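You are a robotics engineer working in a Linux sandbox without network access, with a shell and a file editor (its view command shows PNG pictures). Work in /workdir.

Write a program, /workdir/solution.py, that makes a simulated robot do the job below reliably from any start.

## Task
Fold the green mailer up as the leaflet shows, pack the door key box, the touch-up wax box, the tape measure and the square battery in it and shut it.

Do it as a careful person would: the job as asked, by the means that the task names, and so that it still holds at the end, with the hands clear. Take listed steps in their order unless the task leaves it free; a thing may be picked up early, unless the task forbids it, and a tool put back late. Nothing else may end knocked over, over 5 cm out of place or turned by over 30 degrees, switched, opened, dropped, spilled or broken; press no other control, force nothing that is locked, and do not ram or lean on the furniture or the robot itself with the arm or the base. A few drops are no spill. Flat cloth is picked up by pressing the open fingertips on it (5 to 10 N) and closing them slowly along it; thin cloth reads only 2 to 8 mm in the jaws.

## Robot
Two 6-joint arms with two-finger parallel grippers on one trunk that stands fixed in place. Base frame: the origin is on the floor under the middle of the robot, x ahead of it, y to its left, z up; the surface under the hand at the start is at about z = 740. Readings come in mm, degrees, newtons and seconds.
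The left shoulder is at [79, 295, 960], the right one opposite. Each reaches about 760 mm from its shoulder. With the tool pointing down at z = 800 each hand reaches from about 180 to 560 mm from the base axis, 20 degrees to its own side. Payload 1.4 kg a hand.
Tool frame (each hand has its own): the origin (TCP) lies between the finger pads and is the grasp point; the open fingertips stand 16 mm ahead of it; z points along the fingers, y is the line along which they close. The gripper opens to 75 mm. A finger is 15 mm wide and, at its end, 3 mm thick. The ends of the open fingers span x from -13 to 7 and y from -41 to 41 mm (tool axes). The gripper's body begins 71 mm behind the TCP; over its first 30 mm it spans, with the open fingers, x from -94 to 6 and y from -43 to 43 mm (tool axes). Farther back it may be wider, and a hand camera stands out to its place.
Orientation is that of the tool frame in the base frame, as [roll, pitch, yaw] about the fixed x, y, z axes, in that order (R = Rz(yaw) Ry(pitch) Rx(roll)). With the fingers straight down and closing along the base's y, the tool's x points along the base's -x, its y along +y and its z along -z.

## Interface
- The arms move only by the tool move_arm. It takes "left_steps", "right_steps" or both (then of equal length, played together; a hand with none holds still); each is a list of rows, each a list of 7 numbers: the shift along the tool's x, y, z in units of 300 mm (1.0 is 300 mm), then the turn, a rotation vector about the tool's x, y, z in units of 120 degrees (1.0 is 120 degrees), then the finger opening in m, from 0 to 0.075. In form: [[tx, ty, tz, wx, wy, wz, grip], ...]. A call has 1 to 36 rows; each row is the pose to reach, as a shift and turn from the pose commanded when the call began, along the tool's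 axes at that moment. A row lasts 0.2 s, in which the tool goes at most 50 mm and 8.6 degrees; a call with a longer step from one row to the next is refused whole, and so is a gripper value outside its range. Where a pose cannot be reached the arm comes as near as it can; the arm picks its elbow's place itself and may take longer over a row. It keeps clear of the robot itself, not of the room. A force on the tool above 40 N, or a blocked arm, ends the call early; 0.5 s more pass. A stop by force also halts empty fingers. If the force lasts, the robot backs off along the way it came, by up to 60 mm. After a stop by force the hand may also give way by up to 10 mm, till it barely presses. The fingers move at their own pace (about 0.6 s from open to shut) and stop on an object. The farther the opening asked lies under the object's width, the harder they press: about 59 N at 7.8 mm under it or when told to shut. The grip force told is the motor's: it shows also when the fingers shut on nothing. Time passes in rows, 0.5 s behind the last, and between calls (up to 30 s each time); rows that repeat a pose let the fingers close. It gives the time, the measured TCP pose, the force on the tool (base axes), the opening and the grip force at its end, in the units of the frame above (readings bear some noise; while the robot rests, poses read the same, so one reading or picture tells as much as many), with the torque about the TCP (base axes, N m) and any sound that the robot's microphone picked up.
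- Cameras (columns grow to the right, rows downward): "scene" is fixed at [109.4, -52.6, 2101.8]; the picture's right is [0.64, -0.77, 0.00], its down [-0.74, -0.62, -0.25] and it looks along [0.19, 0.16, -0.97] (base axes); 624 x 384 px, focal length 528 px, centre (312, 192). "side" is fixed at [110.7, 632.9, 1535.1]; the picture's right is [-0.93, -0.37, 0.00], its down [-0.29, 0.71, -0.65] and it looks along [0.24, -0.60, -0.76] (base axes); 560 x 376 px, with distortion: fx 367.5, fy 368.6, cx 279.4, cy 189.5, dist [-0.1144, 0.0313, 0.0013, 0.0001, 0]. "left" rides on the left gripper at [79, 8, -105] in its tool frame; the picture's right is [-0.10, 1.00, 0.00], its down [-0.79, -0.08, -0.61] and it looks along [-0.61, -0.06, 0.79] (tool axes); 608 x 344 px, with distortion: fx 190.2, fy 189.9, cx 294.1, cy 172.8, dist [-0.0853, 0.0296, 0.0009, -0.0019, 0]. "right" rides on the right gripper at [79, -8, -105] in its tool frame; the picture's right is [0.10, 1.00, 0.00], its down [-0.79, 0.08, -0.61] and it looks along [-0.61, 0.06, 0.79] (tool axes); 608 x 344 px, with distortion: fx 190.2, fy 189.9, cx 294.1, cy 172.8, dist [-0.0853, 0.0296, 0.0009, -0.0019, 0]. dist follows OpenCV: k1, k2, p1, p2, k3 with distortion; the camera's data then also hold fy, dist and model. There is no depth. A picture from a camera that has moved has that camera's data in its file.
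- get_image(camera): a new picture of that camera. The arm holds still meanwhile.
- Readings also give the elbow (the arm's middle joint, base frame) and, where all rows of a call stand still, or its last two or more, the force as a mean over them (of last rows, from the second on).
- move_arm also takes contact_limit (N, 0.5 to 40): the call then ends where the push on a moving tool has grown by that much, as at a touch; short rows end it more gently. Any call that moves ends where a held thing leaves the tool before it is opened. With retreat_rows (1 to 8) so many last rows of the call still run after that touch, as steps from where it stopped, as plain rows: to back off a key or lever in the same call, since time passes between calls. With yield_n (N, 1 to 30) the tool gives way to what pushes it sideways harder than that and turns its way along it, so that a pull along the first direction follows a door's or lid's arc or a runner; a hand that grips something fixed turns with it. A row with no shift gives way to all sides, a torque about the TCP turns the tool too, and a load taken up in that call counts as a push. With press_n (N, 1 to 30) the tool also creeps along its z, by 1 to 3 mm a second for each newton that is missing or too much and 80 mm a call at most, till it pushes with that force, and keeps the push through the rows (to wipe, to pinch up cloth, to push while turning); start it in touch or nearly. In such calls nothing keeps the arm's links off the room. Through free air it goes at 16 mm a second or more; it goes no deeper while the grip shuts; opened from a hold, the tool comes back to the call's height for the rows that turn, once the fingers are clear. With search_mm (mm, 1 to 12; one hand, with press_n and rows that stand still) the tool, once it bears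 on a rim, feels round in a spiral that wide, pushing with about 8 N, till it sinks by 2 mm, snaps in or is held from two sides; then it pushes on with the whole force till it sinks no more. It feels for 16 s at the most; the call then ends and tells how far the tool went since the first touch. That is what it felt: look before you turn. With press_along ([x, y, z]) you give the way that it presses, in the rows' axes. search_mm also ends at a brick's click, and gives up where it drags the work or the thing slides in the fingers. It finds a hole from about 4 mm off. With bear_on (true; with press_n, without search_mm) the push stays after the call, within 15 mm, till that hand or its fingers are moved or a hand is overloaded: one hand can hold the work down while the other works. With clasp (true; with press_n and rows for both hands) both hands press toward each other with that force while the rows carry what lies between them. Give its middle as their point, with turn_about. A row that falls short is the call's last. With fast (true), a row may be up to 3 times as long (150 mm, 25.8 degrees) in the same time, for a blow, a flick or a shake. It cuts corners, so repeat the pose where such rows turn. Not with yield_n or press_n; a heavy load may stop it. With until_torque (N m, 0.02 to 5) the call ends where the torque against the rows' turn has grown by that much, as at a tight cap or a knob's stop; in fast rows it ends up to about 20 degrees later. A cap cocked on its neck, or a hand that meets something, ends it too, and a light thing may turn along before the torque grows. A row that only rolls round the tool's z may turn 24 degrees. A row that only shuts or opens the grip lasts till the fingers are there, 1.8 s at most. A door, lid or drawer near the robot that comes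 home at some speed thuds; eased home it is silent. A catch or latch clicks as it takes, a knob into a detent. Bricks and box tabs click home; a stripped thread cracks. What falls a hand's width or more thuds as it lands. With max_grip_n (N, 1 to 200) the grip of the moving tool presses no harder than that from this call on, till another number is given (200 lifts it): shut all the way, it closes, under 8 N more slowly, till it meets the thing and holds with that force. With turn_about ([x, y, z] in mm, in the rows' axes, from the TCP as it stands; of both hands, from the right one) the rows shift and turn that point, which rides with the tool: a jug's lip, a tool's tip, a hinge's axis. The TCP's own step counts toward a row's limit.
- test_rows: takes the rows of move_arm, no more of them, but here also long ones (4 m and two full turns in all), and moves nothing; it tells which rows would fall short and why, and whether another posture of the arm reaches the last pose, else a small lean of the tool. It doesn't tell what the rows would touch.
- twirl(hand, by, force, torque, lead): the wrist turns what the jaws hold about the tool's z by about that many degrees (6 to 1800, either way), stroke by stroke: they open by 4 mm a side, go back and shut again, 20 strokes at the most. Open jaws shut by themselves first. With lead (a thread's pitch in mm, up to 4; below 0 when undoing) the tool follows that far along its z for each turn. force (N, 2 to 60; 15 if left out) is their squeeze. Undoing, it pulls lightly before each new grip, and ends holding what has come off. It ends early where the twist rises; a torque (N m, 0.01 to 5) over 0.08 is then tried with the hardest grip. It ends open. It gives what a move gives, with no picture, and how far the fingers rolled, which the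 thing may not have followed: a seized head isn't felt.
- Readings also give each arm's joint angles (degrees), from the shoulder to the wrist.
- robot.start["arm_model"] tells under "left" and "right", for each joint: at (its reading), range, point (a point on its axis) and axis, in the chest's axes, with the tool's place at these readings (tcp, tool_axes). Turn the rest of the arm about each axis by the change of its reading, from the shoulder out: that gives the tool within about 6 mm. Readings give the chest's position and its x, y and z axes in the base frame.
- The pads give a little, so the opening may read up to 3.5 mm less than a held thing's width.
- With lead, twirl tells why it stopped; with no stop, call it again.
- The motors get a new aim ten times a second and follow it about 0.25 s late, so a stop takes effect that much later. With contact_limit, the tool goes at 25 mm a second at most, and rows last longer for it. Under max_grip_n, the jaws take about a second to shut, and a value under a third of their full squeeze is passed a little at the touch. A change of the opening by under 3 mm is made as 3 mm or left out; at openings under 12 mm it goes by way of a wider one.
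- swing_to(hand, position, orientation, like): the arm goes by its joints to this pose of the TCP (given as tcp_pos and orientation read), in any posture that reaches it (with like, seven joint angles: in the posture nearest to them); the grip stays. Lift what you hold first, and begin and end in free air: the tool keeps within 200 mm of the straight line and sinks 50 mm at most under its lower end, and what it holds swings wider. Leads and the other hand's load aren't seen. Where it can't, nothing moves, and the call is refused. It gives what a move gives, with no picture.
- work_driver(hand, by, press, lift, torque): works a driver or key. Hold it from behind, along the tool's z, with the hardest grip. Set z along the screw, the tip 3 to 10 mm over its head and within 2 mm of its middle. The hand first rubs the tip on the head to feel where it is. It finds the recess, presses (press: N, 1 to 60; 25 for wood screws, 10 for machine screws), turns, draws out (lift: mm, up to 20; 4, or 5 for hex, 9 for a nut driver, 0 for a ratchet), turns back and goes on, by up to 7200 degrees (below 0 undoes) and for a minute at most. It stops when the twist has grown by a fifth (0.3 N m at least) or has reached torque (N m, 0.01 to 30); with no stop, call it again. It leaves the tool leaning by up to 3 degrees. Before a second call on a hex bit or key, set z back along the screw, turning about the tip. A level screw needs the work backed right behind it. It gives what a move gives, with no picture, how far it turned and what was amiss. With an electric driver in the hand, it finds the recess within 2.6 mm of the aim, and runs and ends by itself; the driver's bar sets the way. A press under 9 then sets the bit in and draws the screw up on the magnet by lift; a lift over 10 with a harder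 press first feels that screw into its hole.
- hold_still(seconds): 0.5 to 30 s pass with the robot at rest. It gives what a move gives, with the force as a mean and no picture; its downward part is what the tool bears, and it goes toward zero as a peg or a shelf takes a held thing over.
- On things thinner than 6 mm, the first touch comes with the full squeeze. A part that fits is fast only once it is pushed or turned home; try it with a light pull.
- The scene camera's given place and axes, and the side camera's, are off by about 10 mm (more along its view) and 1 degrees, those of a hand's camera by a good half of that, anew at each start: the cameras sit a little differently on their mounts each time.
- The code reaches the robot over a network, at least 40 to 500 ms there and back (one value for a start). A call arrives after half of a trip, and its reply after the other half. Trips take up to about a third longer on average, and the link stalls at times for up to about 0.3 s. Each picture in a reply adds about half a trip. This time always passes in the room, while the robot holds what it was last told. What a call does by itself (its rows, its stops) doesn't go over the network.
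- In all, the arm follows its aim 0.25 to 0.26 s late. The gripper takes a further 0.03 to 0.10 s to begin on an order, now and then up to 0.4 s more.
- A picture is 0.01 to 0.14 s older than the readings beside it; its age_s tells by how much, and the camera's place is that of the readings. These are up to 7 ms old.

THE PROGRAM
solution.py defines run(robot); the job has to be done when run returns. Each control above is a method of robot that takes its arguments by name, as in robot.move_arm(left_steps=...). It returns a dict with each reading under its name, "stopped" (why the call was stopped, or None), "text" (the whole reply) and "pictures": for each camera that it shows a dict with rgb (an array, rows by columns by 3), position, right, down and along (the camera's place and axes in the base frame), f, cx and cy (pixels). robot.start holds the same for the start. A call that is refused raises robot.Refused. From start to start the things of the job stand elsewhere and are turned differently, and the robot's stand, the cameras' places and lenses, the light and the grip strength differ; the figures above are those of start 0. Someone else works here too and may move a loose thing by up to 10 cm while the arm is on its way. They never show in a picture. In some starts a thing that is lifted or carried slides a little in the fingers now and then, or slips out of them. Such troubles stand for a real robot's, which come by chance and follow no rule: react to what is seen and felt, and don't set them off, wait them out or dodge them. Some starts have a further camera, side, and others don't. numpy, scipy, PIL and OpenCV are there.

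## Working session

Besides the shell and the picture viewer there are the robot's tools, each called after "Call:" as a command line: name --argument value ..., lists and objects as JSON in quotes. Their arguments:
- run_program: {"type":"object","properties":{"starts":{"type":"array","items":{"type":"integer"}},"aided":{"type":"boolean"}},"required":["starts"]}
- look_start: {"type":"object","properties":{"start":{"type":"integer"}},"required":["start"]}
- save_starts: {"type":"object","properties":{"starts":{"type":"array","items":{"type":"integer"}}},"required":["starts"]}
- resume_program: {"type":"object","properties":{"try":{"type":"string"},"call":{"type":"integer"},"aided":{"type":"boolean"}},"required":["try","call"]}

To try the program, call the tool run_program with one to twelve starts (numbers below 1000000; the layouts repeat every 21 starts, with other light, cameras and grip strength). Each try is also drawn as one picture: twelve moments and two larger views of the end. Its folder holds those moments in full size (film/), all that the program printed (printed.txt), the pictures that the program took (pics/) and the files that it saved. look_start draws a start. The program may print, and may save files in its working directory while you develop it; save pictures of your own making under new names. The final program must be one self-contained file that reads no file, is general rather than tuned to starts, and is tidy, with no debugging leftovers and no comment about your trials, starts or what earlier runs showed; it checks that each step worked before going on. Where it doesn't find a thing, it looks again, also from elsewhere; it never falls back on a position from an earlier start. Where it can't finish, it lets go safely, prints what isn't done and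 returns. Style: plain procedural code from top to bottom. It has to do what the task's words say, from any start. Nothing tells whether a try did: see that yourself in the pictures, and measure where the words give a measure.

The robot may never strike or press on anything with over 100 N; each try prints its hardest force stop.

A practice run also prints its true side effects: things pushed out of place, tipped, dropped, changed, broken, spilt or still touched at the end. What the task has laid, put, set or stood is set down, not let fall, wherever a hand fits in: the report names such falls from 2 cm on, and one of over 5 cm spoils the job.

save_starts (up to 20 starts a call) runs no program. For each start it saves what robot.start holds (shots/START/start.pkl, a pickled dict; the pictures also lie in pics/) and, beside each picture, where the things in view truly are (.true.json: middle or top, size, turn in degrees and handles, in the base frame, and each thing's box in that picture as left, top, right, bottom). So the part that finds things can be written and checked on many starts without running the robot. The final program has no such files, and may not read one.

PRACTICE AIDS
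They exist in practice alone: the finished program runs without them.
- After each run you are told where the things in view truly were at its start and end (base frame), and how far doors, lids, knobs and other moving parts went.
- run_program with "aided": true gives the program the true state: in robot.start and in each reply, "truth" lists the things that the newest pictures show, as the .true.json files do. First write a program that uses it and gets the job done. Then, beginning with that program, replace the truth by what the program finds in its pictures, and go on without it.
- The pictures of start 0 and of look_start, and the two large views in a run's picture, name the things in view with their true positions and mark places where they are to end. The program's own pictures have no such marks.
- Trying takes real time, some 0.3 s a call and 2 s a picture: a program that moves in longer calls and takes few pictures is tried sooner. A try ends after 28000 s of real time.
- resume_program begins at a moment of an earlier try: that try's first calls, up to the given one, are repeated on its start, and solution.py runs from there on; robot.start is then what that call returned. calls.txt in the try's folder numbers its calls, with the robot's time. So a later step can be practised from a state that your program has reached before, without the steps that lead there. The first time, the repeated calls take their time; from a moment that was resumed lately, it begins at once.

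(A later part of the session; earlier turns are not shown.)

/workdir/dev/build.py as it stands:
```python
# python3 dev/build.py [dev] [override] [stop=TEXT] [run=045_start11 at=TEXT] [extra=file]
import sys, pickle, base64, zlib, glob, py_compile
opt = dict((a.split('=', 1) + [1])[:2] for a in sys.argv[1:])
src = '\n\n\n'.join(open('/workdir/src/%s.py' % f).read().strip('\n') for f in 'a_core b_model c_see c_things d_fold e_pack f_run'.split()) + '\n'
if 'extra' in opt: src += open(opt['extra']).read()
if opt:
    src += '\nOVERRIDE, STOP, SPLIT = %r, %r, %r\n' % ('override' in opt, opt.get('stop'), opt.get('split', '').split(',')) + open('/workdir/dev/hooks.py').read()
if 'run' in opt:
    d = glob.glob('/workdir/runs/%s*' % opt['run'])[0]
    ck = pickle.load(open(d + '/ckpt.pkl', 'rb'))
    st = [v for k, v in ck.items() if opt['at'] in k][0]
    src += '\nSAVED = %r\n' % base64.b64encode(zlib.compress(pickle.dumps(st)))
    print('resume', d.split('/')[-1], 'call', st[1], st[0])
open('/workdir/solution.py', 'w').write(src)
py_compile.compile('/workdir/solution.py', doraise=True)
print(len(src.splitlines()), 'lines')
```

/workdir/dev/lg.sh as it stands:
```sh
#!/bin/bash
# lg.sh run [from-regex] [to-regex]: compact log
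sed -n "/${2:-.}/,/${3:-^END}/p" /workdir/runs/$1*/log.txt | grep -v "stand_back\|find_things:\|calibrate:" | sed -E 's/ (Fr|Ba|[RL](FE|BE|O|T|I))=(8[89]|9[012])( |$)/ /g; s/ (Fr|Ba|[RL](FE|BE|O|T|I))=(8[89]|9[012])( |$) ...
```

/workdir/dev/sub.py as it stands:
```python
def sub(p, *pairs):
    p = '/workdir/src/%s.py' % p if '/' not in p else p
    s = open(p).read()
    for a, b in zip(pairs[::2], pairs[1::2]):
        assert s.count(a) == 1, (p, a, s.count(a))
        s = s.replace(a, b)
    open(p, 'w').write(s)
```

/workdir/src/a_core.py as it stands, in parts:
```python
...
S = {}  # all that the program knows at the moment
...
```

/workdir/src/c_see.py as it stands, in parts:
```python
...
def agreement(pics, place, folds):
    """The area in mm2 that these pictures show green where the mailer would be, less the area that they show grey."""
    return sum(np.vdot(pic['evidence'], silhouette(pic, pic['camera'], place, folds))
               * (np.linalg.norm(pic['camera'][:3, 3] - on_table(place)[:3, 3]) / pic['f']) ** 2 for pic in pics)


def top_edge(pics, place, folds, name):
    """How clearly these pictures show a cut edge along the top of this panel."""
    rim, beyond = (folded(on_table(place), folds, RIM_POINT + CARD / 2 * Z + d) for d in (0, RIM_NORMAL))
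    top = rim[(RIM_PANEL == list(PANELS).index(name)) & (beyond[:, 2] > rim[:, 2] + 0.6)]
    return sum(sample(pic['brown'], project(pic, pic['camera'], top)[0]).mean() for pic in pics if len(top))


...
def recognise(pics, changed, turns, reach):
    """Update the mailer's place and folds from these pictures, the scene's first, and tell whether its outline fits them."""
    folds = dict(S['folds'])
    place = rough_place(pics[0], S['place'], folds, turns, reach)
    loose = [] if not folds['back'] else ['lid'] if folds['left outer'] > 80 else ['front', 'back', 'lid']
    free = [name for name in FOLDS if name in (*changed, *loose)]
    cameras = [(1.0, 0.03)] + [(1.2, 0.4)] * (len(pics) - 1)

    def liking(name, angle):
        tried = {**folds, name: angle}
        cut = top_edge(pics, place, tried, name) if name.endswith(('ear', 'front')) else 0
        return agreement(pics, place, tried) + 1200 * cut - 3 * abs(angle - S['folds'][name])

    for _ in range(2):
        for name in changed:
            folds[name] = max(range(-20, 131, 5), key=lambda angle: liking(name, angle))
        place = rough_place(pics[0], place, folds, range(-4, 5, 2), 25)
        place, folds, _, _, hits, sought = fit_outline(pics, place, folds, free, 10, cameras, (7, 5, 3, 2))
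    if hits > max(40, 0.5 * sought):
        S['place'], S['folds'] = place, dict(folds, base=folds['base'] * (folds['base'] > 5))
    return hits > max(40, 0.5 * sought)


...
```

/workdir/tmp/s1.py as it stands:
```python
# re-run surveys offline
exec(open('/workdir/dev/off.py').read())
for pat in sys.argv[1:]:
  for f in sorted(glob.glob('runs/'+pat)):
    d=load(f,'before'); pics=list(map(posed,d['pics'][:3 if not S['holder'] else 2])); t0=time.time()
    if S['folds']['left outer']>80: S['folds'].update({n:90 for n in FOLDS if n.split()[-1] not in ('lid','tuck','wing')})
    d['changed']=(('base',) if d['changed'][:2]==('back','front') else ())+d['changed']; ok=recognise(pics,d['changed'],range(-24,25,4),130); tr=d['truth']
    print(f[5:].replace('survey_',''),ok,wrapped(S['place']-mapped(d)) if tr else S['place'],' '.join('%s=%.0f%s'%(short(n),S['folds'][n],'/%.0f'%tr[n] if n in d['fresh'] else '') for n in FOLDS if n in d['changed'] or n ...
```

```bash
cd /workdir && W=170 dev/lg.sh 048_start11 "ATTEMPT packing the door" | head -150
```

```text
ATTEMPT packing the door key box call 278 t683
279 t693 pick_up:7 l(-392,8,64) w75 F(-1,4,-1) box(388,-7,-91) LO=90 RT=86 RI=93
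 SPOT door key box 2.0 [404.  387.   -0.9] true [404.  383.9  -0.9]
281 t696 pick_up:16 l(-393,7,32) w64 F(1,1,3) box(388,-7,-91) LO=90 RT=86 RI=93
282 t698 pick_up:17 l(-395,11,7) w64 F(1,1,3) box(388,-7,-91) RO=90 RT=86 RI=93
283 t699 pick_up:18 l(-396,10,6) w40/25 F(2,-3,1) box(388,-7,-91) RO=90 RT=86 RI=93
284 t701 pick_up:21 l(-394,9,32) w39/25 F(1,0,-5) box(388,-7,-91) LO=90 RT=86 RI=93
285 t703 carry:4 l(-277,-10,34) w39/25 F(0,5,-3) box(388,-7,-91) LO=90 RT=86 
SURVEY 287 (388,-6,-91) err [-0.2  0.8 -0.4] LFE=90/90 LBE=90/90 RO=90/90 LO=90/90 RT=90/86 LT=90/88 LI=90/91 cpu 0.5
288 t709 pack:14 l(-46,1,68) w39/24 F(-4,-6,0) box(388,-7,-91) LBE=90 RT=86 
289 t710 put_down:2 l(-47,2,35) w39/24 F(1,-1,1) box(388,-7,-91) LBE=90 RI=93 
290 t713 put_down:3 l(-44,3,15) w39/25 F(1,2,2) box(388,-7,-91) LBE=90 RI=93 
291 t714 put_down:6 l(-47,5,15) w47 F(1,-1,3) box(388,-7,-91) LBE=90 RI=93 
292 t716 put_down:7 l(-50,2,35) w47 F(0,0,-4) box(388,-7,-91) LBE=90 RI=93 
293 t718 put_down:8 l(-46,5,90) w47 F(-1,1,-4) box(388,-7,-91) LBE=90 
294 t720 pack:16 l(-169,-6,122) w47 F(3,4,1) box(388,-7,-91) LO=90 
SURVEY 298 (387,-8,-91) err [-1.5 -0.6 -0.1] RFE=90/90 RBE=90/90 RO=90/90 LO=90/90 RT=90/86 LT=90/88 RI=90/93 cpu 1.0
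THING door key box [394.7  39.3  -3. ] true [392.7  40.   -1.9] [751.   0.] in box [-47.    7.3]
ATTEMPT packing the touch-up wax box call 298 t723
299 t730 pick_up:7 l(-405,135,67) w75 F(0,2,3) box(388,-7,-91) RBE=90 RT=86 RI=93
 SPOT touch-up wax box 2.8 [531.  397.3 -16.9] true [530.1 393.9 164.1]
301 t732 pick_up:16 l(-406,135,32) w52 F(0,0,2) box(388,-7,-91) RBE=90 RT=86 RI=93
302 t735 pick_up:17 l(-406,138,9) w52 F(0,1,3) box(388,-7,-91) RBE=90 RT=86 RI=93
303 t736 pick_up:18 l(-407,136,7) w28/25 F(2,-8,3) box(388,-7,-91) RBE=90 RT=86 RI=93
304 t738 pick_up:21 l(-407,137,31) w27/24 F(1,0,-3) box(388,-7,-91) RBE=90 RT=86 RI=93
305 t741 carry:4 l(-281,-11,34) w27/25 F(-1,4,-3) box(388,-7,-91) LO=90 RT=86 
SURVEY 307 (388,-6,-91) err [ 0.2  0.7 -0.4] LFE=90/90 LBE=90/90 RO=90/90 LO=90/90 RT=90/86 LT=90/88 LI=90/91 cpu 0.6
308 t747 pack:14 l(-5,0,62) w27/25 F(-4,-5,0) box(388,-7,-91) LBE=90 RT=86 RI=93 
309 t749 put_down:2 l(-6,1,30) w27/24 F(1,0,3) box(388,-7,-91) LBE=90 RT=86 RI=93 
310 t751 put_down:3 l(-3,4,10) w27/24 F(0,1,2) box(388,-7,-91) LFE=90 LT=88 RI=93 
311 t752 put_down:6 l(-4,4,9) w35 F(1,1,2) box(388,-7,-91) LFE=90 LT=88 RI=93 
312 t754 put_down:7 l(-5,3,29) w35 F(0,0,-4) box(388,-7,-91) LBE=90 RT=86 RI=93 
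313 t756 put_down:8 l(-3,5,88) w35 F(-1,0,-2) box(388,-7,-91) LO=90 RT=86 RI=93 
314 t758 pack:16 l(-170,-7,122) w35 F(2,6,1) box(388,-7,-91) LO=90 
SURVEY 318 (387,-7,-91) err [-0.9 -0.4 -0.1] RFE=90/90 RBE=90/90 RO=90/90 LO=90/90 RT=90/86 LT=90/88 RI=90/93 cpu 0.8
THING touch-up wax box [394.7  -1.7  -1. ] true [392.   -4.  178.1] [751.   0.] in box [-5.8  7.5]
ATTEMPT packing the tape measure call 318 t761
319 t768 pick_up:7 r(339,127,68) w75 F(0,0,2) box(388,-7,-91) LO=90 RT=86 
 SPOT tape measure 3.5 [ 508.  -352.3  -89. ] true [ 511.8 -345.9   89.1]
321 t771 pick_up:16 r(342,116,33) w68 F(0,0,2) box(388,-7,-91) RO=90 
322 t773 pick_up:17 r(343,119,9) w68 F(-1,0,4) box(388,-7,-91) RO=90 
323 t774 pick_up:18 r(342,119,9) w43/23 F(-2,-5,2) box(388,-7,-91) RO=90 
324 t776 pick_up:21 r(344,118,30) w43/22 F(-1,0,-4) box(388,-7,-91) RO=90 
325 t778 carry:4 r(278,-19,33) w43/23 F(0,4,-3) box(388,-7,-91) LO=90 RT=86 RI=93
SURVEY 327 (388,-9,-91) err [-0.3 -2.3  0.2] RFE=90/90 RBE=90/90 RO=90/90 LO=90/90 RT=90/86 LT=90/88 RI=90/93 cpu 0.6
328 t784 pack:14 r(47,11,68) w43/23 F(5,-3,1) box(388,-7,-91) RBE=90 RT=86 RI=93
329 t786 put_down:2 r(47,11,34) w43/23 F(0,-1,2) box(388,-7,-91) RBE=90 RT=86 RI=93 
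330 t788 put_down:3 r(45,13,18) w43/22 F(0,-1,4) box(388,-7,-91) RBE=90 RT=86 RI=93 
331 t790 put_down:6 r(44,14,16) w51 F(5,-5,1) box(388,-8,-91) RBE=90 RT=86 RI=93 
332 t791 put_down:7 r(44,12,35) w51 F(1,0,-4) box(388,-9,-91) RBE=90 RT=86 RI=93 
333 t793 put_down:8 r(44,14,92) w51 F(0,0,-2) box(388,-9,-91) RBE=90 RT=86 RI=93
334 t795 pack:16 r(169,-13,121) w51 F(-4,4,0) box(388,-9,-91) RO=90 RT=86 RI=93
SURVEY 338 (386,-9,-91) err [-2.3 -0.4  0.2] RFE=90/90 RBE=90/90 RO=90/90 LO=90/90 RT=90/86 LT=90/88 RI=90/93 cpu 1.0
THING tape measure [413.7 -56.7 -93. ] true [409.2 -57.3  88.1] [751.   0.] in box [47.  28.6]
ATTEMPT packing the square battery call 338 t799
339 t807 pick_up:7 r(338,-27,63) w75 F(-2,5,-2) box(388,-9,-91) LO=90 RT=86 RI=93
 SPOT square battery 6.1 [ 351.7 -346.     0. ] true [ 355.9 -343.5   -0.9]
341 t810 pick_up:16 r(339,-34,32) w72 F(-1,0,2) box(388,-9,-91) LO=90 RT=86 RI=93
342 t812 pick_up:17 r(340,-31,6) w72 F(0,1,3) box(388,-9,-91) LO=90 RT=86 RI=93 
343 t813 pick_up:18 r(340,-29,6) w47/25 F(-1,3,0) box(388,-9,-91) LO=90 RT=86 RI=93 
344 t815 pick_up:21 r(339,-31,31) w47/25 F(0,-1,-4) box(388,-9,-91) LO=90 RT=86 RI=93
345 t819 carry:4 r(279,-24,34) w47/24 F(-1,4,-3) box(388,-9,-91) LO=90 RT=86 RI=93
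SURVEY 347 (387,-11,-90) err [-1.1 -2.1  0.5] RFE=90/90 RBE=90/90 RO=90/90 LO=90/90 RT=90/86 LT=90/88 RI=90/93 cpu 0.6
348 t825 pack:14 r(41,-20,68) w47/24 F(2,-1,2) box(388,-9,-91) RBE=90 RT=86 RI=93
349 t827 put_down:2 r(44,-21,34) w47/24 F(0,-1,2) box(388,-9,-91) RBE=90 RT=86 RI=93 
350 t829 put_down:3 r(43,-18,14) w47/24 F(0,0,2) box(388,-9,-91) RBE=90 RT=86 RI=93 
351 t830 put_down:6 r(42,-19,14) w55 F(0,1,3) box(388,-9,-91) RBE=90 RT=86 RI=93 
352 t832 put_down:7 r(45,-19,36) w55 F(0,-1,-4) box(388,-9,-91) RBE=90 RT=86 RI=93 
353 t834 put_down:8 r(41,-18,93) w55 F(1,0,-3) box(388,-9,-91) RBE=90 RT=86 RI=93
354 t836 pack:16 r(169,-20,119) w55 F(-4,5,0) box(388,-9,-91) RO=90 RT=86 RI=93
SURVEY 358 (385,-10,-91) err [-2.8 -1.2  0.3] RFE=90/90 RBE=90/90 RO=90/90 LO=90/90 RT=90/86 LT=90/88 RI=90/93 cpu 1.1
THING square battery [366.3 -59.  -92. ] true [364.3 -55.6  89.1] [751.   0.] in box [ 49.1 -18.3]
ATTEMPT folding the tuck flap call 358 t839
359 t846 take_front:4 r(135,-86,117) w54 F(0,5,0) box(388,-9,-91) RO=90 RT=86 RI=93
360 t848 take_front:5 r(44,-61,82) w54 F(3,-4,1) box(388,-9,-91) LFE=90 RT=86 RI=93
362 t850 take_front:7 r(46,-60,37) w54 F(-1,1,3) box(388,-9,-91) LFE=90 RT=86 RI=93
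363 t852 take_front:8 r(44,-54,38) w3 F(2,-5,2) box(383,-10,-91) LFE=90 RT=86 RI=93
364 t855 slide_to_work:5 r(36,-46,39) w3 F(3,-5,1) box(391,-1,-90) LFE=90 RT=86 RI=93
365 t857 take_front:12 r(48,-57,36) w3 F(0,-3,14) box(391,-1,-90) LFE=90 RT=86 RI=93
SURVEY 367 (391,-3,-90) err [-0.2 -2.1  0.1] Fr=90/90 Ba=90/90 RFE=90/90 LFE=90/90 RBE=90/90 RO=90/90 RT=90/86 RI=90/93 cpu 0.6
368 t863 crease_tuck:1 l(-101,53,214) w50 F(-2,7,0) box(391,-1,-90) RBE=90 RT=86 RI=93
369 t865 crease_tuck:2 l(-45,52,194) w50 F(-2,1,2) box(391,-1,-90) RBE=90 RT=86 RI=93
370 t866 crease_tuck:3 l(-45,55,193) w2 F(-1,-7,0) box(391,-1,-90) RBE=90 RT=86 RI=93
372 t877 crease_tuck:6 l(-45,59,166) w2 F(-6,-4,4) box(391,-2,-91) Li=-11 Tu=95 RT=86 RI=93
373 t881 crease_tuck:7 l(-45,28,183) w2 F(-2,5,1) box(392,-2,-91) Li=3 Tu=48 RT=86 RI=93
374 t882 crease_tuck:8 l(-45,30,178) w24 F(-1,1,3) box(392,-2,-91) Tu=48 RT=86 RI=93
375 t883 crease_tuck:9 l(-106,14,205) w24 F(2,4,-1) box(392,-2,-91) Tu=48 RT=86 RI=93
SURVEY 378 (392,-3,-91) err [-0.1 -0.8  0.3] Fr=90/91 Ba=90/90 Tu=46 RFE=90/90 LFE=90/90 RBE=90/90 RO=90/90 RT=90/86 RI=90/93 cpu 1.0
ATTEMPT folding the left wing call 378 t889
379 t896 fold_wing:6 l(-224,16,135) w0 F(1,-2,1) box(392,-2,-91) LFE=90 RT=86 RI=93
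380 t898 fold_wing:7 l(-115,75,103) w0 F(-2,7,-2) box(392,-2,-91) LBE=90 RT=86 RI=93
382 t911 fold_wing:8 l(-45,54,119) w0 F(-2,-5,1) box(392,-2,-91) Li=-6 Tu=48 LW=163 RT=86 RI=93
383 t916 fold_wing:9 l(-177,16,125) w0 F(0,0,-3) box(392,-2,-91) RBE=90 LW=92 RT=86 RI=93
SURVEY 386 (393,-3,-91) err [ 1.  -0.8  0.1] Fr=90/91 Ba=90/89 Tu=46 RFE=90/90 LFE=90/90 RBE=90/90 LW=97 RO=90/90 RT=90/86 RI=90/93 cpu 1.0
ATTEMPT folding the right wing call 386 t920
387 t924 release_front:3 r(43,-53,38) w3 F(-2,5,-2) box(393,-2,-91) LFE=90 RT=86 RI=93
388 t926 release_front:4 r(46,-57,34) w44 F(-2,3,-3) box(393,-2,-91) LFE=90 RT=86 RI=93
389 t928 release_front:5 r(134,-77,118) w44 F(-2,4,0) box(393,-2,-91) Tu=48 LW=92 RT=86 RI=93
SURVEY 393 (390,-2,-91) err [-2.6 -0.  -0.6] Tu=46/48 RFE=90/90 RBE=90/90 LW=97/92 RO=90/90 LO=90/90 RT=90/86 LT=90/88 RI=90/93 cpu 1.3
394 t938 take_front:4 l(-136,-85,118) w54 F(0,3,0) box(393,-2,-91) Tu=48 LW=92 
395 t940 take_front:5 l(-45,-61,82) w54 F(-2,-3,0) box(393,-2,-91) Tu=48 LW=92 
397 t943 take_front:7 l(-45,-59,38) w54 F(0,2,2) box(393,-2,-91) LFE=90 LW=92 
398 t945 take_front:8 l(-44,-54,38) w3 F(-2,-7,2) box(387,-3,-91) LFE=90 LW=91 
399 t947 slide_to_work:5 l(-44,-54,39) w3 F(-1,-4,1) box(387,-3,-91) LFE=90 LW=91 
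400 t950 take_front:12 l(-46,-57,37) w3 F(0,0,14) box(388,-3,-91) LFE=90 LW=91 
SURVEY 402 (387,-2,-92) err [-1.   0.7 -0.7] Fr=90/90 Ba=90/89 Tu=46 RFE=90/90 LFE=90/90 LBE=90/90 LW=97/91 LO=90/90 LT=90/88 LI=90/91 cpu 0.7
403 t956 fold_wing:6 r(225,15,136) w0 F(0,1,1) box(388,-3,-91) LFE=90 LW=91 
404 t958 fold_wing:7 r(114,74,102) w0 F(1,6,-3) box(388,-3,-91) LBE=90 LW=91 RT=86 
406 t971 fold_wing:8 r(45,55,121) w0 F(4,-7,2) box(389,-2,-90) Li=-7 Tu=48 RW=156 RT=86 
407 t975 fold_wing:9 r(178,16,125) w0 F(-1,0,-4) box(389,-1,-90) LBE=90 RW=88 LW=91 RT=86 
SURVEY 410 (389,-1,-90) err [ 0.1  0.2 -0.2] Fr=90/90 Ba=90/89 Tu=46 RFE=90/90 LFE=90/90 LBE=90/90 RW=90 LW=97/91 LO=90/90 LT=90/88 LI=90/91 cpu 1.0
ATTEMPT shutting the lid call 410 t980
411 t984 release_front:3 l(-42,-53,39) w3 F(-1,4,-4) box(389,-2,-90) LFE=90 LW=91 
412 t986 release_front:4 l(-45,-53,37) w44 F(1,5,-2) box(389,-2,-90) LFE=90 LW=91 
413 t988 release_front:5 l(-135,-73,119) w44 F(3,4,0) box(389,-2,-90) Tu=48 RW=88 LW=91 
SURVEY 417 (385,-1,-90) err [-4.4  0.6  0.1] Tu=46/48 RFE=90/90 RBE=90/90 RW=90/88 LW=97/91 RO=90/90 LO=90/90 RT=90/86 LT=90/88 RI=90/93 cpu 1.1
418 t998 press_tuck:6 r(155,32,225) w60 F(-1,5,2) box(389,-2,-90) Tu=48 RW=88 LW=91 RT=86 RI=93
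419 t1001 press_tuck:7 r(5,60,220) w60 F(5,-7,-3) box(389,-2,-90) Tu=48 RW=88 LW=91 RT=86 RI=93
GLANCE 422 (390,-1,-89) err [1.1 0.5 1.1] Li=-2/-1 Tu=46/48
423 t1006 press_tuck:10 r(8,60,203) w60 F(-4,4,3) box(389,-2,-90) Tu=50 RW=88 LW=91 RT=86 RI=93
424 t1008 press_tuck:12 r(6,56,184) w60 F(2,-1,3) box(389,-2,-90) Li=5 Tu=58 RW=88 LW=91 RT=86 RI=93
425 t1010 press_tuck:12 r(8,51,171) w57 F(0,-1,5) box(389,-2,-90) Li=6 Tu=81 RW=88 LW=91 RT=86 RI=93
426 t1012 press_tuck:12 r(9,47,161) w51 F(1,-3,7) box(389,-2,-90) Li=7 Tu=100 RW=88 LW=91 RT=86 RI=93
GLANCE 429 (388,-2,-89) err [-1.4 -0.5  1. ] Li=8/8 Tu=101/100
430 t1017 shut_lid:5 r(8,45,156) w39 F(1,-3,7) box(389,-2,-90) Li=8 Tu=113 RW=88 LW=91 RT=86 RI=93
431 t1018 shut_lid:5 r(7,37,142) w32 F(-1,2,6) box(389,-2,-90) Li=5 Tu=127 RW=88 LW=91 RT=86 RI=93
432 t1020 shut_lid:5 r(6,36,141) w26 F(-2,7,3) box(389,-2,-90) Li=7 Tu=137 RW=88 LW=91 RT=86 RI=93
433 t1022 shut_lid:5 r(5,19,135) w27/3 F(-2,7,4) box(389,-2,-90) Li=17 Tu=136 RW=88 LW=91 RT=86 RI=93
434 t1024 shut_lid:5 r(5,-2,122) w27/3 F(-2,5,3) box(389,-2,-90) Li=35 Tu=132 RW=88 LW=91 RT=86 RI=93
435 t1026 shut_lid:5 r(5,-19,102) w27/3 F(-2,3,3) box(389,-2,-90) Li=54 Tu=129 RW=88 LW=91 RT=86 RI=93
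436 t1027 shut_lid:5 r(5,-29,82) w27/3 F(0,-1,6) box(389,-2,-90) Li=68 Tu=126 RW=88 LW=91 RT=86 RI=93
437 t1029 shut_lid:5 r(6,-33,67) w27 F(1,-1,7) box(389,-2,-90) Li=79 Tu=124 RW=89 LW=91 RT=86 RI=93
438 t1031 shut_lid:7 r(5,-30,74) w42 F(2,-2,3) box(391,-1,-90) Li=74 Tu=101 RW=88 LW=91 RT=86 RI=93
439 t1033 shut_lid:7 r(7,-42,73) w56 F(3,-3,3) box(386,-2,-91) Li=78 Tu=100 RW=89 LW=91 RT=86 RI=93
440 t1035 shut_lid:7 r(10,-51,68) w66 F(3,-3,4) box(384,-3,-91) Li=86 Tu=94 RW=89 LW=91 RT=86 RI=93
441 t1037 shut_lid:7 r(10,-54,60) w66 F(0,-1,15) box(384,-3,-91) Li=92 Tu=88 RW=89 RT=86 RI=93
442 t1041 shut_lid:8 r(12,-53,60) w66 F(-1,-1,14) box(384,-3,-91) Li=92 Tu=88 RW=89 RT=86 RI=93
443 t1045 shut_lid:9 r(5,-53,117) w66 F(1,0,-3) box(384,-3,-91) Li=92 Tu=88 RW=89 LW=91 RT=86 RI=93
SURVEY 447 (382,-3,-91) err [-2.2 -0.4  0.3] Li=95 Tu=83 RFE=90/90 LFE=90/90 RBE=90/90 LBE=90/90 RW=90/89 LW=97/91 RO=90/90 LO=90/90 RT=90/86 LT=90/88 RI=90/93 LI=90/91 c
PRINT The mailer is folded, packed and shut.
END t1050 calls 447
```

```bash
cd /workdir && cat > tmp/e.py <<'EOF'
exec(open('dev/sub.py').read())
sub('c_see', """    loose = [] if not folds['back'] else ['lid'] if folds['left outer'] > 80 else ['front', 'back', 'lid']
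""", """    loose = [] if not folds['back'] else ['lid'] if folds['right outer'] > 80 else ['front', 'back', 'lid']
""", """    def liking(name, angle):
        tried = {**folds, name: angle}
        cut = top_edge(pics, place, tried, name) if name.endswith(('ear', 'front')) else 0
        return agreement(pics, place, tried) + 1200 * cut - 3 * abs(angle - S['folds'][name])

    for _ in range(2):
        for name in changed:
            folds[name] = max(range(-20, 131, 5), key=lambda angle: liking(name, angle))
""", """    def liking(angles):
        tried = {**folds, **angles}
        cut = sum(top_edge(pics, place, tried, name) for name in angles if name.endswith(('ear', 'front')))
        return agreement(pics, place, tried) + 1200 * cut - 3 * sum(abs(tried[name] - S['folds'][name]) for name in angles)

    for _ in range(2):
        for name in changed:
            if name == 'base':  # either the base or the back wall lies flat
                choices = [dict(base=tip, back=back, front=front) for back in range(5, 86, 10) for tip in (0, back) for front in range(10, 86, 15)]
            else:
                choices = [{name: angle} for angle in range(-20, 131, 5)]
            folds.update(max(choices, key=liking))
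""")
EOF
python3 tmp/e.py; sed -i "s/if S\['folds'\]\['left outer'\]>80: S\['folds'\].update.*$/pass/" tmp/s1.py; python3 tmp/s1.py '048_start7/survey_02*' '048_start15/survey_02[1-7]*' '048_start15/survey_039*' '048_start15/survey_04[03]*' '048_start11/survey_01[0-6]*'; grep -h "ATTEMPT\|SURVEY" runs/048_start0/log.txt runs/048_start8/log.txt | cut -c1-120 | tail -32
```

```text
048_start7/0205.pkl True [-1.1  1.6  0. ] Tip=-0 Fr=59/53 Ba=26/28 Li=1/0 2.6
048_start7/0222.pkl True [-0.9  5.7 -0.4] Tip=27 Fr=57/54 Ba=26/27 Li=-0/0 2.7
048_start7/0243.pkl True [-3.7 14.8 -0.5] Tip=42 Fr=78/74 Ba=41/41 Li=1/1 2.7
048_start15/0219.pkl True [ 0.1 -0.2 -0.1] Tip=0 Fr=7/8 Ba=0/-0 Li=0/0 2.7
048_start15/0243.pkl True [-1.2  1.6 -0.6] Tip=-0 Fr=59/52 Ba=25/26 Li=0/0 2.6
048_start15/0260.pkl True [-1.9  5.8 -0.9] Tip=26 Fr=58/55 Ba=26/26 Li=-1/0 2.1
048_start15/0277.pkl True [-1.3  1.9 -1.1] Tip=0 Fr=84/81 Ba=75/79 Li=9/-0 2.5
048_start15/0391.pkl True [ 0.5 -0.4 -0.3] Fr=90 Ba=90 Li=-1 0.9
048_start15/0400.pkl True [-5.1  5.4 -1.8] Fr=88/91 Ba=87/89 Li=14/1 0.5
048_start15/0433.pkl True [-0.4  1.9 -0.1] Fr=79/89 Ba=89/90 Li=4/0 LO=91 LT=89 LI=90 1.3
048_start11/0106.pkl True [-1.5  0.1  0.3] Tip=-0 Fr=55/52 Ba=29/30 Li=0/0 2.9
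048_start11/0123.pkl True [1.4 0.1 0.4] Tip=0 Fr=81/80 Ba=82/82 Li=0/-0 2.3
048_start11/0136.pkl True [ 2.4 -1.6 -0.5] Tip=0 Fr=79 Ba=84 Li=-3 1.9
048_start11/0145.pkl True [-0.  -0.4  0.3] Fr=87/83 Ba=78/79 Li=1/0 0.5
048_start11/0158.pkl True [-0.1 -1.6  0.3] Fr=83/84 Ba=63/63 Li=1 LFE=96/99 LBE=94/89 0.9
048_start11/0165.pkl True [ 2.6 -0.4  0.6] Fr=83 Ba=64 Li=-0 0.7
SURVEY 37 (307,76,-110) err [0.4 1.1 0. ]  cpu 0.9
ATTEMPT putting the door key box aside call 46 t80
ATTEMPT putting the touch-up wax box aside call 46 t80
SURVEY 61 (308,75,-110) err [ 0.6  0.8 -0. ]  cpu 0.8
ATTEMPT putting the tape measure aside call 70 t121
SURVEY 86 (307,75,-110) err [ 0.3  0.8 -0. ]  cpu 0.9
ATTEMPT putting the square battery aside call 86 t144
SURVEY 102 (307,75,-110) err [ 0.2  0.8 -0. ]  cpu 0.7
ATTEMPT laying the mailer crosswise call 102 t174
SURVEY 113 (338,60,-147) err [-0.3 -0.2  0.2]  cpu 0.8
SURVEY 124 (355,41,-171) err [-1.2  0.3  0.6]  cpu 0.9
SURVEY 135 (362,40,-177) err [-0.4 -0.6 -0.1]  cpu 1.0
ATTEMPT creasing the front and back walls call 135 t230
SURVEY 159 (360,38,-177) err [ 1.4 -5.7  0. ] Fr=62/52 Ba=-13/10 Li=14/-0 cpu 1.7
SURVEY 172 (360,39,-177) err [ 1.4 -5.9  0.2] Fr=61/51 Ba=-14/10 Li=14/0 cpu 1.2
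SURVEY 185 (360,39,-177) err [ 0.8 -6.3  0. ] Fr=62/51 Ba=-13/10 Li=14/0 cpu 1.6
SURVEY 37 (288,-32,-113) err [ 0.7 -0.   0. ]  cpu 0.9
ATTEMPT putting the door key box aside call 50 t91
ATTEMPT putting the square battery aside call 50 t91
ATTEMPT putting the tape measure aside call 50 t91
SURVEY 66 (288,-32,-113) err [0.5 0.1 0. ]  cpu 0.9
ATTEMPT putting the touch-up wax box aside call 66 t116
SURVEY 82 (288,-33,-113) err [ 0.4 -0.3 -0. ]  cpu 0.9
ATTEMPT laying the mailer crosswise call 82 t147
SURVEY 93 (317,26,-153) err [ 1.3 -1.  -0.1]  cpu 0.9
SURVEY 104 (337,41,-170) err [ 0.2 -1.  -0.4]  cpu 0.7
SURVEY 115 (344,40,-175) err [ 0.6 -1.3 -0.7]  cpu 0.9
ATTEMPT creasing the front and back walls call 115 t208
SURVEY 139 (339,39,-174) err [ 4.5 -8.7 -0.1] Fr=60/50 Ba=-12 Li=17/5 RO=0 cpu 1.6
SURVEY 155 (339,42,-174) err [ 4.1 -7.1 -0.2] Fr=59/49 Ba=-10 Li=16/5 RO=0 cpu 1.5
SURVEY 168 (339,39,-174) err [  4.4 -10.3   0.1] Fr=60/50 Ba=-13 Li=19/5 cpu 1.3
```

```bash
cd /workdir && python3 dev/build.py dev
```

```text
1740 lines
```

Call:
run_program --starts '[0,8,20,7,15,1,4,9,12,3]' --aided true

```text
start 0: the program ran to its end; ended at 443 s after 218 calls; force stops 0; side effects: none; picture: runs/049_start0/film.png
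truly, at the start (base frame, mm): green mailer middle [306.0, 79.0, 741.0], turned -109.0 degrees; door key box middle [444.0, 371.0, 748.0], turned -135.0 degrees; green mailer inside top [310.0, 78.0, 743.0], turned -109.0 degrees; touch-up wax box middle [242.0, 336.0, 748.0], turned 58.0 degrees; tape measure middle [434.0, -235.0, 748.0], turned 77.0 degrees; square battery middle [466.0, -160.0, 748.0], turned 101.0 degrees; green mailer right outer wall middle [268.0, -32.0, 741.0], turned to -0.0 degrees (shut 90.0, open 0.0); green mailer right wall top middle [257.0, -62.0, 741.0], turned to 0.0 degrees (shut 90.0, open 0.0); green mailer left wall top middle [355.0, 221.0, 741.0], turned to 0.0 degrees (shut 90.0, open 0.0); green mailer left outer wall middle [345.0, 190.0, 741.0], turned to -0.0 degrees (shut 90.0, open 0.0); green mailer left inner wall middle [366.0, 251.0, 741.0], turned to 0.0 degrees (shut 90.0, open 0.0); green mailer right inner wall middle [247.0, -92.0, 741.0], turned to 0.0 degrees (shut 90.0, open 0.0); green mailer left front ear middle [265.0, 209.0, 741.0], turned to -0.0 degrees (shut 90.0, open 0.0); green mailer right back ear middle [348.0, -50.0, 741.0], turned to 0.0 degrees (shut 90.0, open 0.0); green mailer right front ear middle [193.0, 3.0, 741.0], turned to -0.0 degrees (shut 90.0, open 0.0); green mailer left back ear middle [419.0, 155.0, 741.0], turned to 0.0 degrees (shut 90.0, open 0.0)
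truly, at the end (base frame, mm): green mailer middle [389.0, 48.0, 741.0], turned 179.0 degrees; door key box middle [444.0, 371.0, 748.0], turned -135.0 degrees; green mailer inside top [389.0, 44.0, 743.0], turned 179.0 degrees; touch-up wax box middle [347.0, 354.0, 748.0], turned 1.0 degrees; tape measure middle [437.0, -337.0, 748.0], turned 91.0 degrees; square battery middle [520.0, -334.0, 748.0], turned -179.0 degrees; green mailer tuck flap middle [387.0, -30.0, 928.0], turned to 0.4 degrees (shut 90.0, open 0.0); green mailer lid middle [387.0, -20.0, 851.0], turned to -0.1 degrees (shut 90.0, open 0.0); green mailer front wall middle [390.0, 105.0, 770.0], turned to 83.3 degrees (shut 90.0, open 0.0); green mailer left lid wing middle [486.0, -22.0, 852.0], turned to 1.1 degrees (shut 90.0, open 0.0); green mailer right lid wing middle [289.0, -18.0, 852.0], turned to 0.3 degrees (shut 90.0, open 0.0); green mailer right front ear middle [282.0, 109.0, 769.0], turned to -3.7 degrees (shut 90.0, open 0.0); green mailer left front ear middle [499.0, 104.0, 769.0], turned to -3.7 degrees (shut 90.0, open 0.0); green mailer back wall middle [388.0, -10.0, 770.0], turned to 82.7 degrees (shut 90.0, open 0.0); green mailer left back ear middle [496.0, -12.0, 769.0], turned to -1.0 degrees (shut 90.0, open 0.0); green mailer right back ear middle [279.0, -8.0, 769.0], turned to -1.0 degrees (shut 90.0, open 0.0)
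truly, parts that move: green mailer right outer wall turns from 90 (shut) to 0 (open) degrees: -0 at the start, -0 to 0.6 on the way, 0 at the end; green mailer right wall top turns from 90 (shut) to 0 (open) degrees: 0 at the start, -0.1 to 0 on the way, -0.1 at the end; green mailer left wall top turns from 90 (shut) to 0 (open) degrees: 0 at the start, 0 to 0 on the way, 0 at the end; green mailer left outer wall turns from 90 (shut) to 0 (open) degrees: -0 at the start, -0 to 1 on the way, 0 at the end; green mailer left inner wall turns from 90 (shut) to 0 (open) degrees: 0 at the start, 0 to 0 on the way, -0 at the end; green mailer right inner wall turns from 90 (shut) to 0 (open) degrees: 0 at the start, 0 to 0 on the way, 0 at the end; green mailer left front ear turns from 90 (shut) to 0 (open) degrees: -0 at the start, -14.2 to -0 on the way, -3.7 at the end; green mailer right back ear turns from 90 (shut) to 0 (open) degrees: 0 at the start, -1 to 0.3 on the way, -1 at the end
Trouble with raising the front and back walls: the fingers slid off the wall.
Trouble with raising the front and back walls: the fingers slid off the wall.
Not done: raising the front and back walls failed. The mailer is not packed and shut.

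start 8: the program ran to its end; ended at 1141 s after 526 calls; force stops 0; side effects: none; picture: runs/049_start8/film.png
truly, at the start (base frame, mm): green mailer middle [286.0, -30.0, 741.0], turned -112.0 degrees; door key box middle [371.0, 364.0, 748.0], turned 38.0 degrees; green mailer inside top [289.0, -32.0, 743.0], turned -112.0 degrees; touch-up wax box middle [205.0, 171.0, 748.0], turned 166.0 degrees; tape measure middle [334.0, -246.0, 748.0], turned -125.0 degrees; square battery middle [346.0, -352.0, 748.0], turned 66.0 degrees; green mailer right back ear middle [322.0, -161.0, 741.0], turned to 0.0 degrees (shut 90.0, open 0.0); green mailer left wall top middle [341.0, 109.0, 741.0], turned to 0.0 degrees (shut 90.0, open 0.0); green mailer left inner wall middle [353.0, 139.0, 741.0], turned to 0.0 degrees (shut 90.0, open 0.0); green mailer left outer wall middle [329.0, 79.0, 741.0], turned to -0.0 degrees (shut 90.0, open 0.0); green mailer right lid wing middle [403.0, -182.0, 741.0], turned to 0.0 degrees (shut 90.0, open 0.0); green mailer left front ear middle [250.0, 101.0, 741.0], turned to -0.0 degrees (shut 90.0, open 0.0); green mailer right outer wall middle [242.0, -139.0, 741.0], turned to -0.0 degrees (shut 90.0, open 0.0); green mailer right wall top middle [231.0, -170.0, 741.0], turned to 0.0 degrees (shut 90.0, open 0.0); green mailer back wall middle [363.0, -61.0, 741.0], turned to -0.0 degrees (shut 90.0, open 0.0); green mailer lid middle [439.0, -91.0, 741.0], turned to -0.0 degrees (shut 90.0, open 0.0)
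truly, at the end (base frame, mm): green mailer middle [379.0, 3.0, 741.0], turned -90.0 degrees; door key box middle [387.0, 56.0, 751.0], turned -1.0 degrees; green mailer inside top [383.0, 3.0, 743.0], turned -90.0 degrees; touch-up wax box middle [386.0, 10.0, 751.0], turned 178.0 degrees; tape measure middle [400.0, -44.0, 751.0], turned -90.0 degrees; square battery middle [361.0, -42.0, 751.0], turned 90.0 degrees; green mailer right wall top middle [379.0, -82.0, 800.0], turned to 77.6 degrees (shut 90.0, open 0.0); green mailer left wall top middle [379.0, 88.0, 800.0], turned to 89.1 degrees (shut 90.0, open 0.0); green mailer right outer wall middle [379.0, -85.0, 771.0], turned to 89.7 degrees (shut 90.0, open 0.0); green mailer left outer wall middle [379.0, 92.0, 771.0], turned to 89.5 degrees (shut 90.0, open 0.0); green mailer right inner wall middle [379.0, -78.0, 772.0], turned to 101.5 degrees (shut 90.0, open 0.0); green mailer left lid wing middle [380.0, 80.0, 777.0], turned to 91.3 degrees (shut 90.0, open 0.0); green mailer right lid wing middle [379.0, -72.0, 777.0], turned to 95.9 degrees (shut 90.0, open 0.0); green mailer right back ear middle [408.0, -82.0, 769.0], turned to 89.5 degrees (shut 90.0, open 0.0); green mailer left inner wall middle [379.0, 85.0, 771.0], turned to 90.2 degrees (shut 90.0, open 0.0); green mailer left back ear middle [409.0, 88.0, 769.0], turned to 89.5 degrees (shut 90.0, open 0.0)
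truly, parts that move: green mailer right back ear turns from 90 (shut) to 0 (open) degrees: 0 at the start, -1.1 to 154.8 on the way, 89.5 at the end; green mailer left wall top turns from 90 (shut) to 0 (open) degrees: 0 at the start, 0 to 98.8 on the way, 89.1 at the end; green mailer left inner wall turns from 90 (shut) to 0 (open) degrees: 0 at the start, 0 to 99.7 on the way, 90.2 at the end; green mailer left outer wall turns from 90 (shut) to 0 (open) degrees: -0 at the start, -0 to 90.6 on the way, 89.5 at the end; green mailer right lid wing turns from 90 (shut) to 0 (open) degrees: 0 at the start, 0 to 171.6 on the way, 95.9 at the end; green mailer left front ear turns from 90 (shut) to 0 (open) degrees: -0 at the start, -2.5 to 172 on the way, 89.5 at the end; green mailer right outer wall turns from 90 (shut) to 0 (open) degrees: -0 at the start, -0 to 90.7 on the way, 89.7 at the end; green mailer right wall top turns from 90 (shut) to 0 (open) degrees: 0 at the start, -0.1 to 80.8 on the way, 77.6 at the end
Trouble with folding the tuck flap: the mailer is not to be made out.
The mailer is folded, packed and shut.

start 20: the program ran to its end; ended at 186 s after 98 calls; force stops 0; side effects: none; picture: runs/049_start20/film.png
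truly, at the start (base frame, mm): green mailer middle [321.0, 58.0, 741.0], turned 23.0 degrees; door key box middle [461.0, 366.0, 748.0], turned 31.0 degrees; green mailer inside top [320.0, 62.0, 743.0], turned 23.0 degrees; touch-up wax box middle [230.0, 424.0, 748.0], turned -126.0 degrees; tape measure middle [523.0, -140.0, 748.0], turned -144.0 degrees; square battery middle [187.0, -117.0, 748.0], turned 64.0 degrees; green mailer right lid wing middle [349.0, 248.0, 741.0], turned to 0.0 degrees (shut 90.0, open 0.0); green mailer tuck flap middle [229.0, 282.0, 741.0], turned to -0.0 degrees (shut 90.0, open 0.0); green mailer lid middle [258.0, 210.0, 741.0], turned to -0.0 degrees (shut 90.0, open 0.0); green mailer left front ear middle [252.0, -59.0, 741.0], turned to -0.0 degrees (shut 90.0, open 0.0); green mailer left outer wall middle [213.0, 13.0, 741.0], turned to -0.0 degrees (shut 90.0, open 0.0); green mailer front wall middle [353.0, -18.0, 741.0], turned to 0.0 degrees (shut 90.0, open 0.0); green mailer left wall top middle [183.0, 1.0, 741.0], turned to -0.0 degrees (shut 90.0, open 0.0); green mailer left inner wall middle [154.0, -12.0, 741.0], turned to 0.0 degrees (shut 90.0, open 0.0); green mailer back wall middle [290.0, 135.0, 741.0], turned to -0.0 degrees (shut 90.0, open 0.0); green mailer right back ear middle [391.0, 175.0, 741.0], turned to 0.0 degrees (shut 90.0, open 0.0)
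truly, at the end (base frame, mm): green mailer middle [321.0, 58.0, 741.0], turned 23.0 degrees; door key box middle [461.0, 366.0, 748.0], turned 31.0 degrees; green mailer inside top [320.0, 62.0, 743.0], turned 23.0 degrees; touch-up wax box middle [230.0, 424.0, 748.0], turned -126.0 degrees; tape measure middle [519.0, -350.0, 748.0], turned -91.0 degrees; square battery middle [177.0, -122.0, 748.0], turned 49.0 degrees; green mailer right lid wing middle [349.0, 248.0, 741.0], turned to 0.0 degrees (shut 90.0, open 0.0); green mailer right back ear middle [391.0, 175.0, 741.0], turned to 0.0 degrees (shut 90.0, open 0.0); green mailer right outer wall middle [430.0, 103.0, 741.0], turned to -0.0 degrees (shut 90.0, open 0.0); green mailer right wall top middle [460.0, 116.0, 741.0], turned to 0.0 degrees (shut 90.0, open 0.0); green mailer lid middle [258.0, 210.0, 741.0], turned to -0.0 degrees (shut 90.0, open 0.0); green mailer right inner wall middle [489.0, 128.0, 741.0], turned to 0.0 degrees (shut 90.0, open 0.0); green mailer back wall middle [290.0, 135.0, 741.0], turned to -0.0 degrees (shut 90.0, open 0.0); green mailer tuck flap middle [229.0, 282.0, 741.0], turned to -0.0 degrees (shut 90.0, open 0.0); green mailer right front ear middle [453.0, 24.0, 741.0], turned to -0.0 degrees (shut 90.0, open 0.0); green mailer front wall middle [353.0, -18.0, 741.0], turned to 0.0 degrees (shut 90.0, open 0.0)
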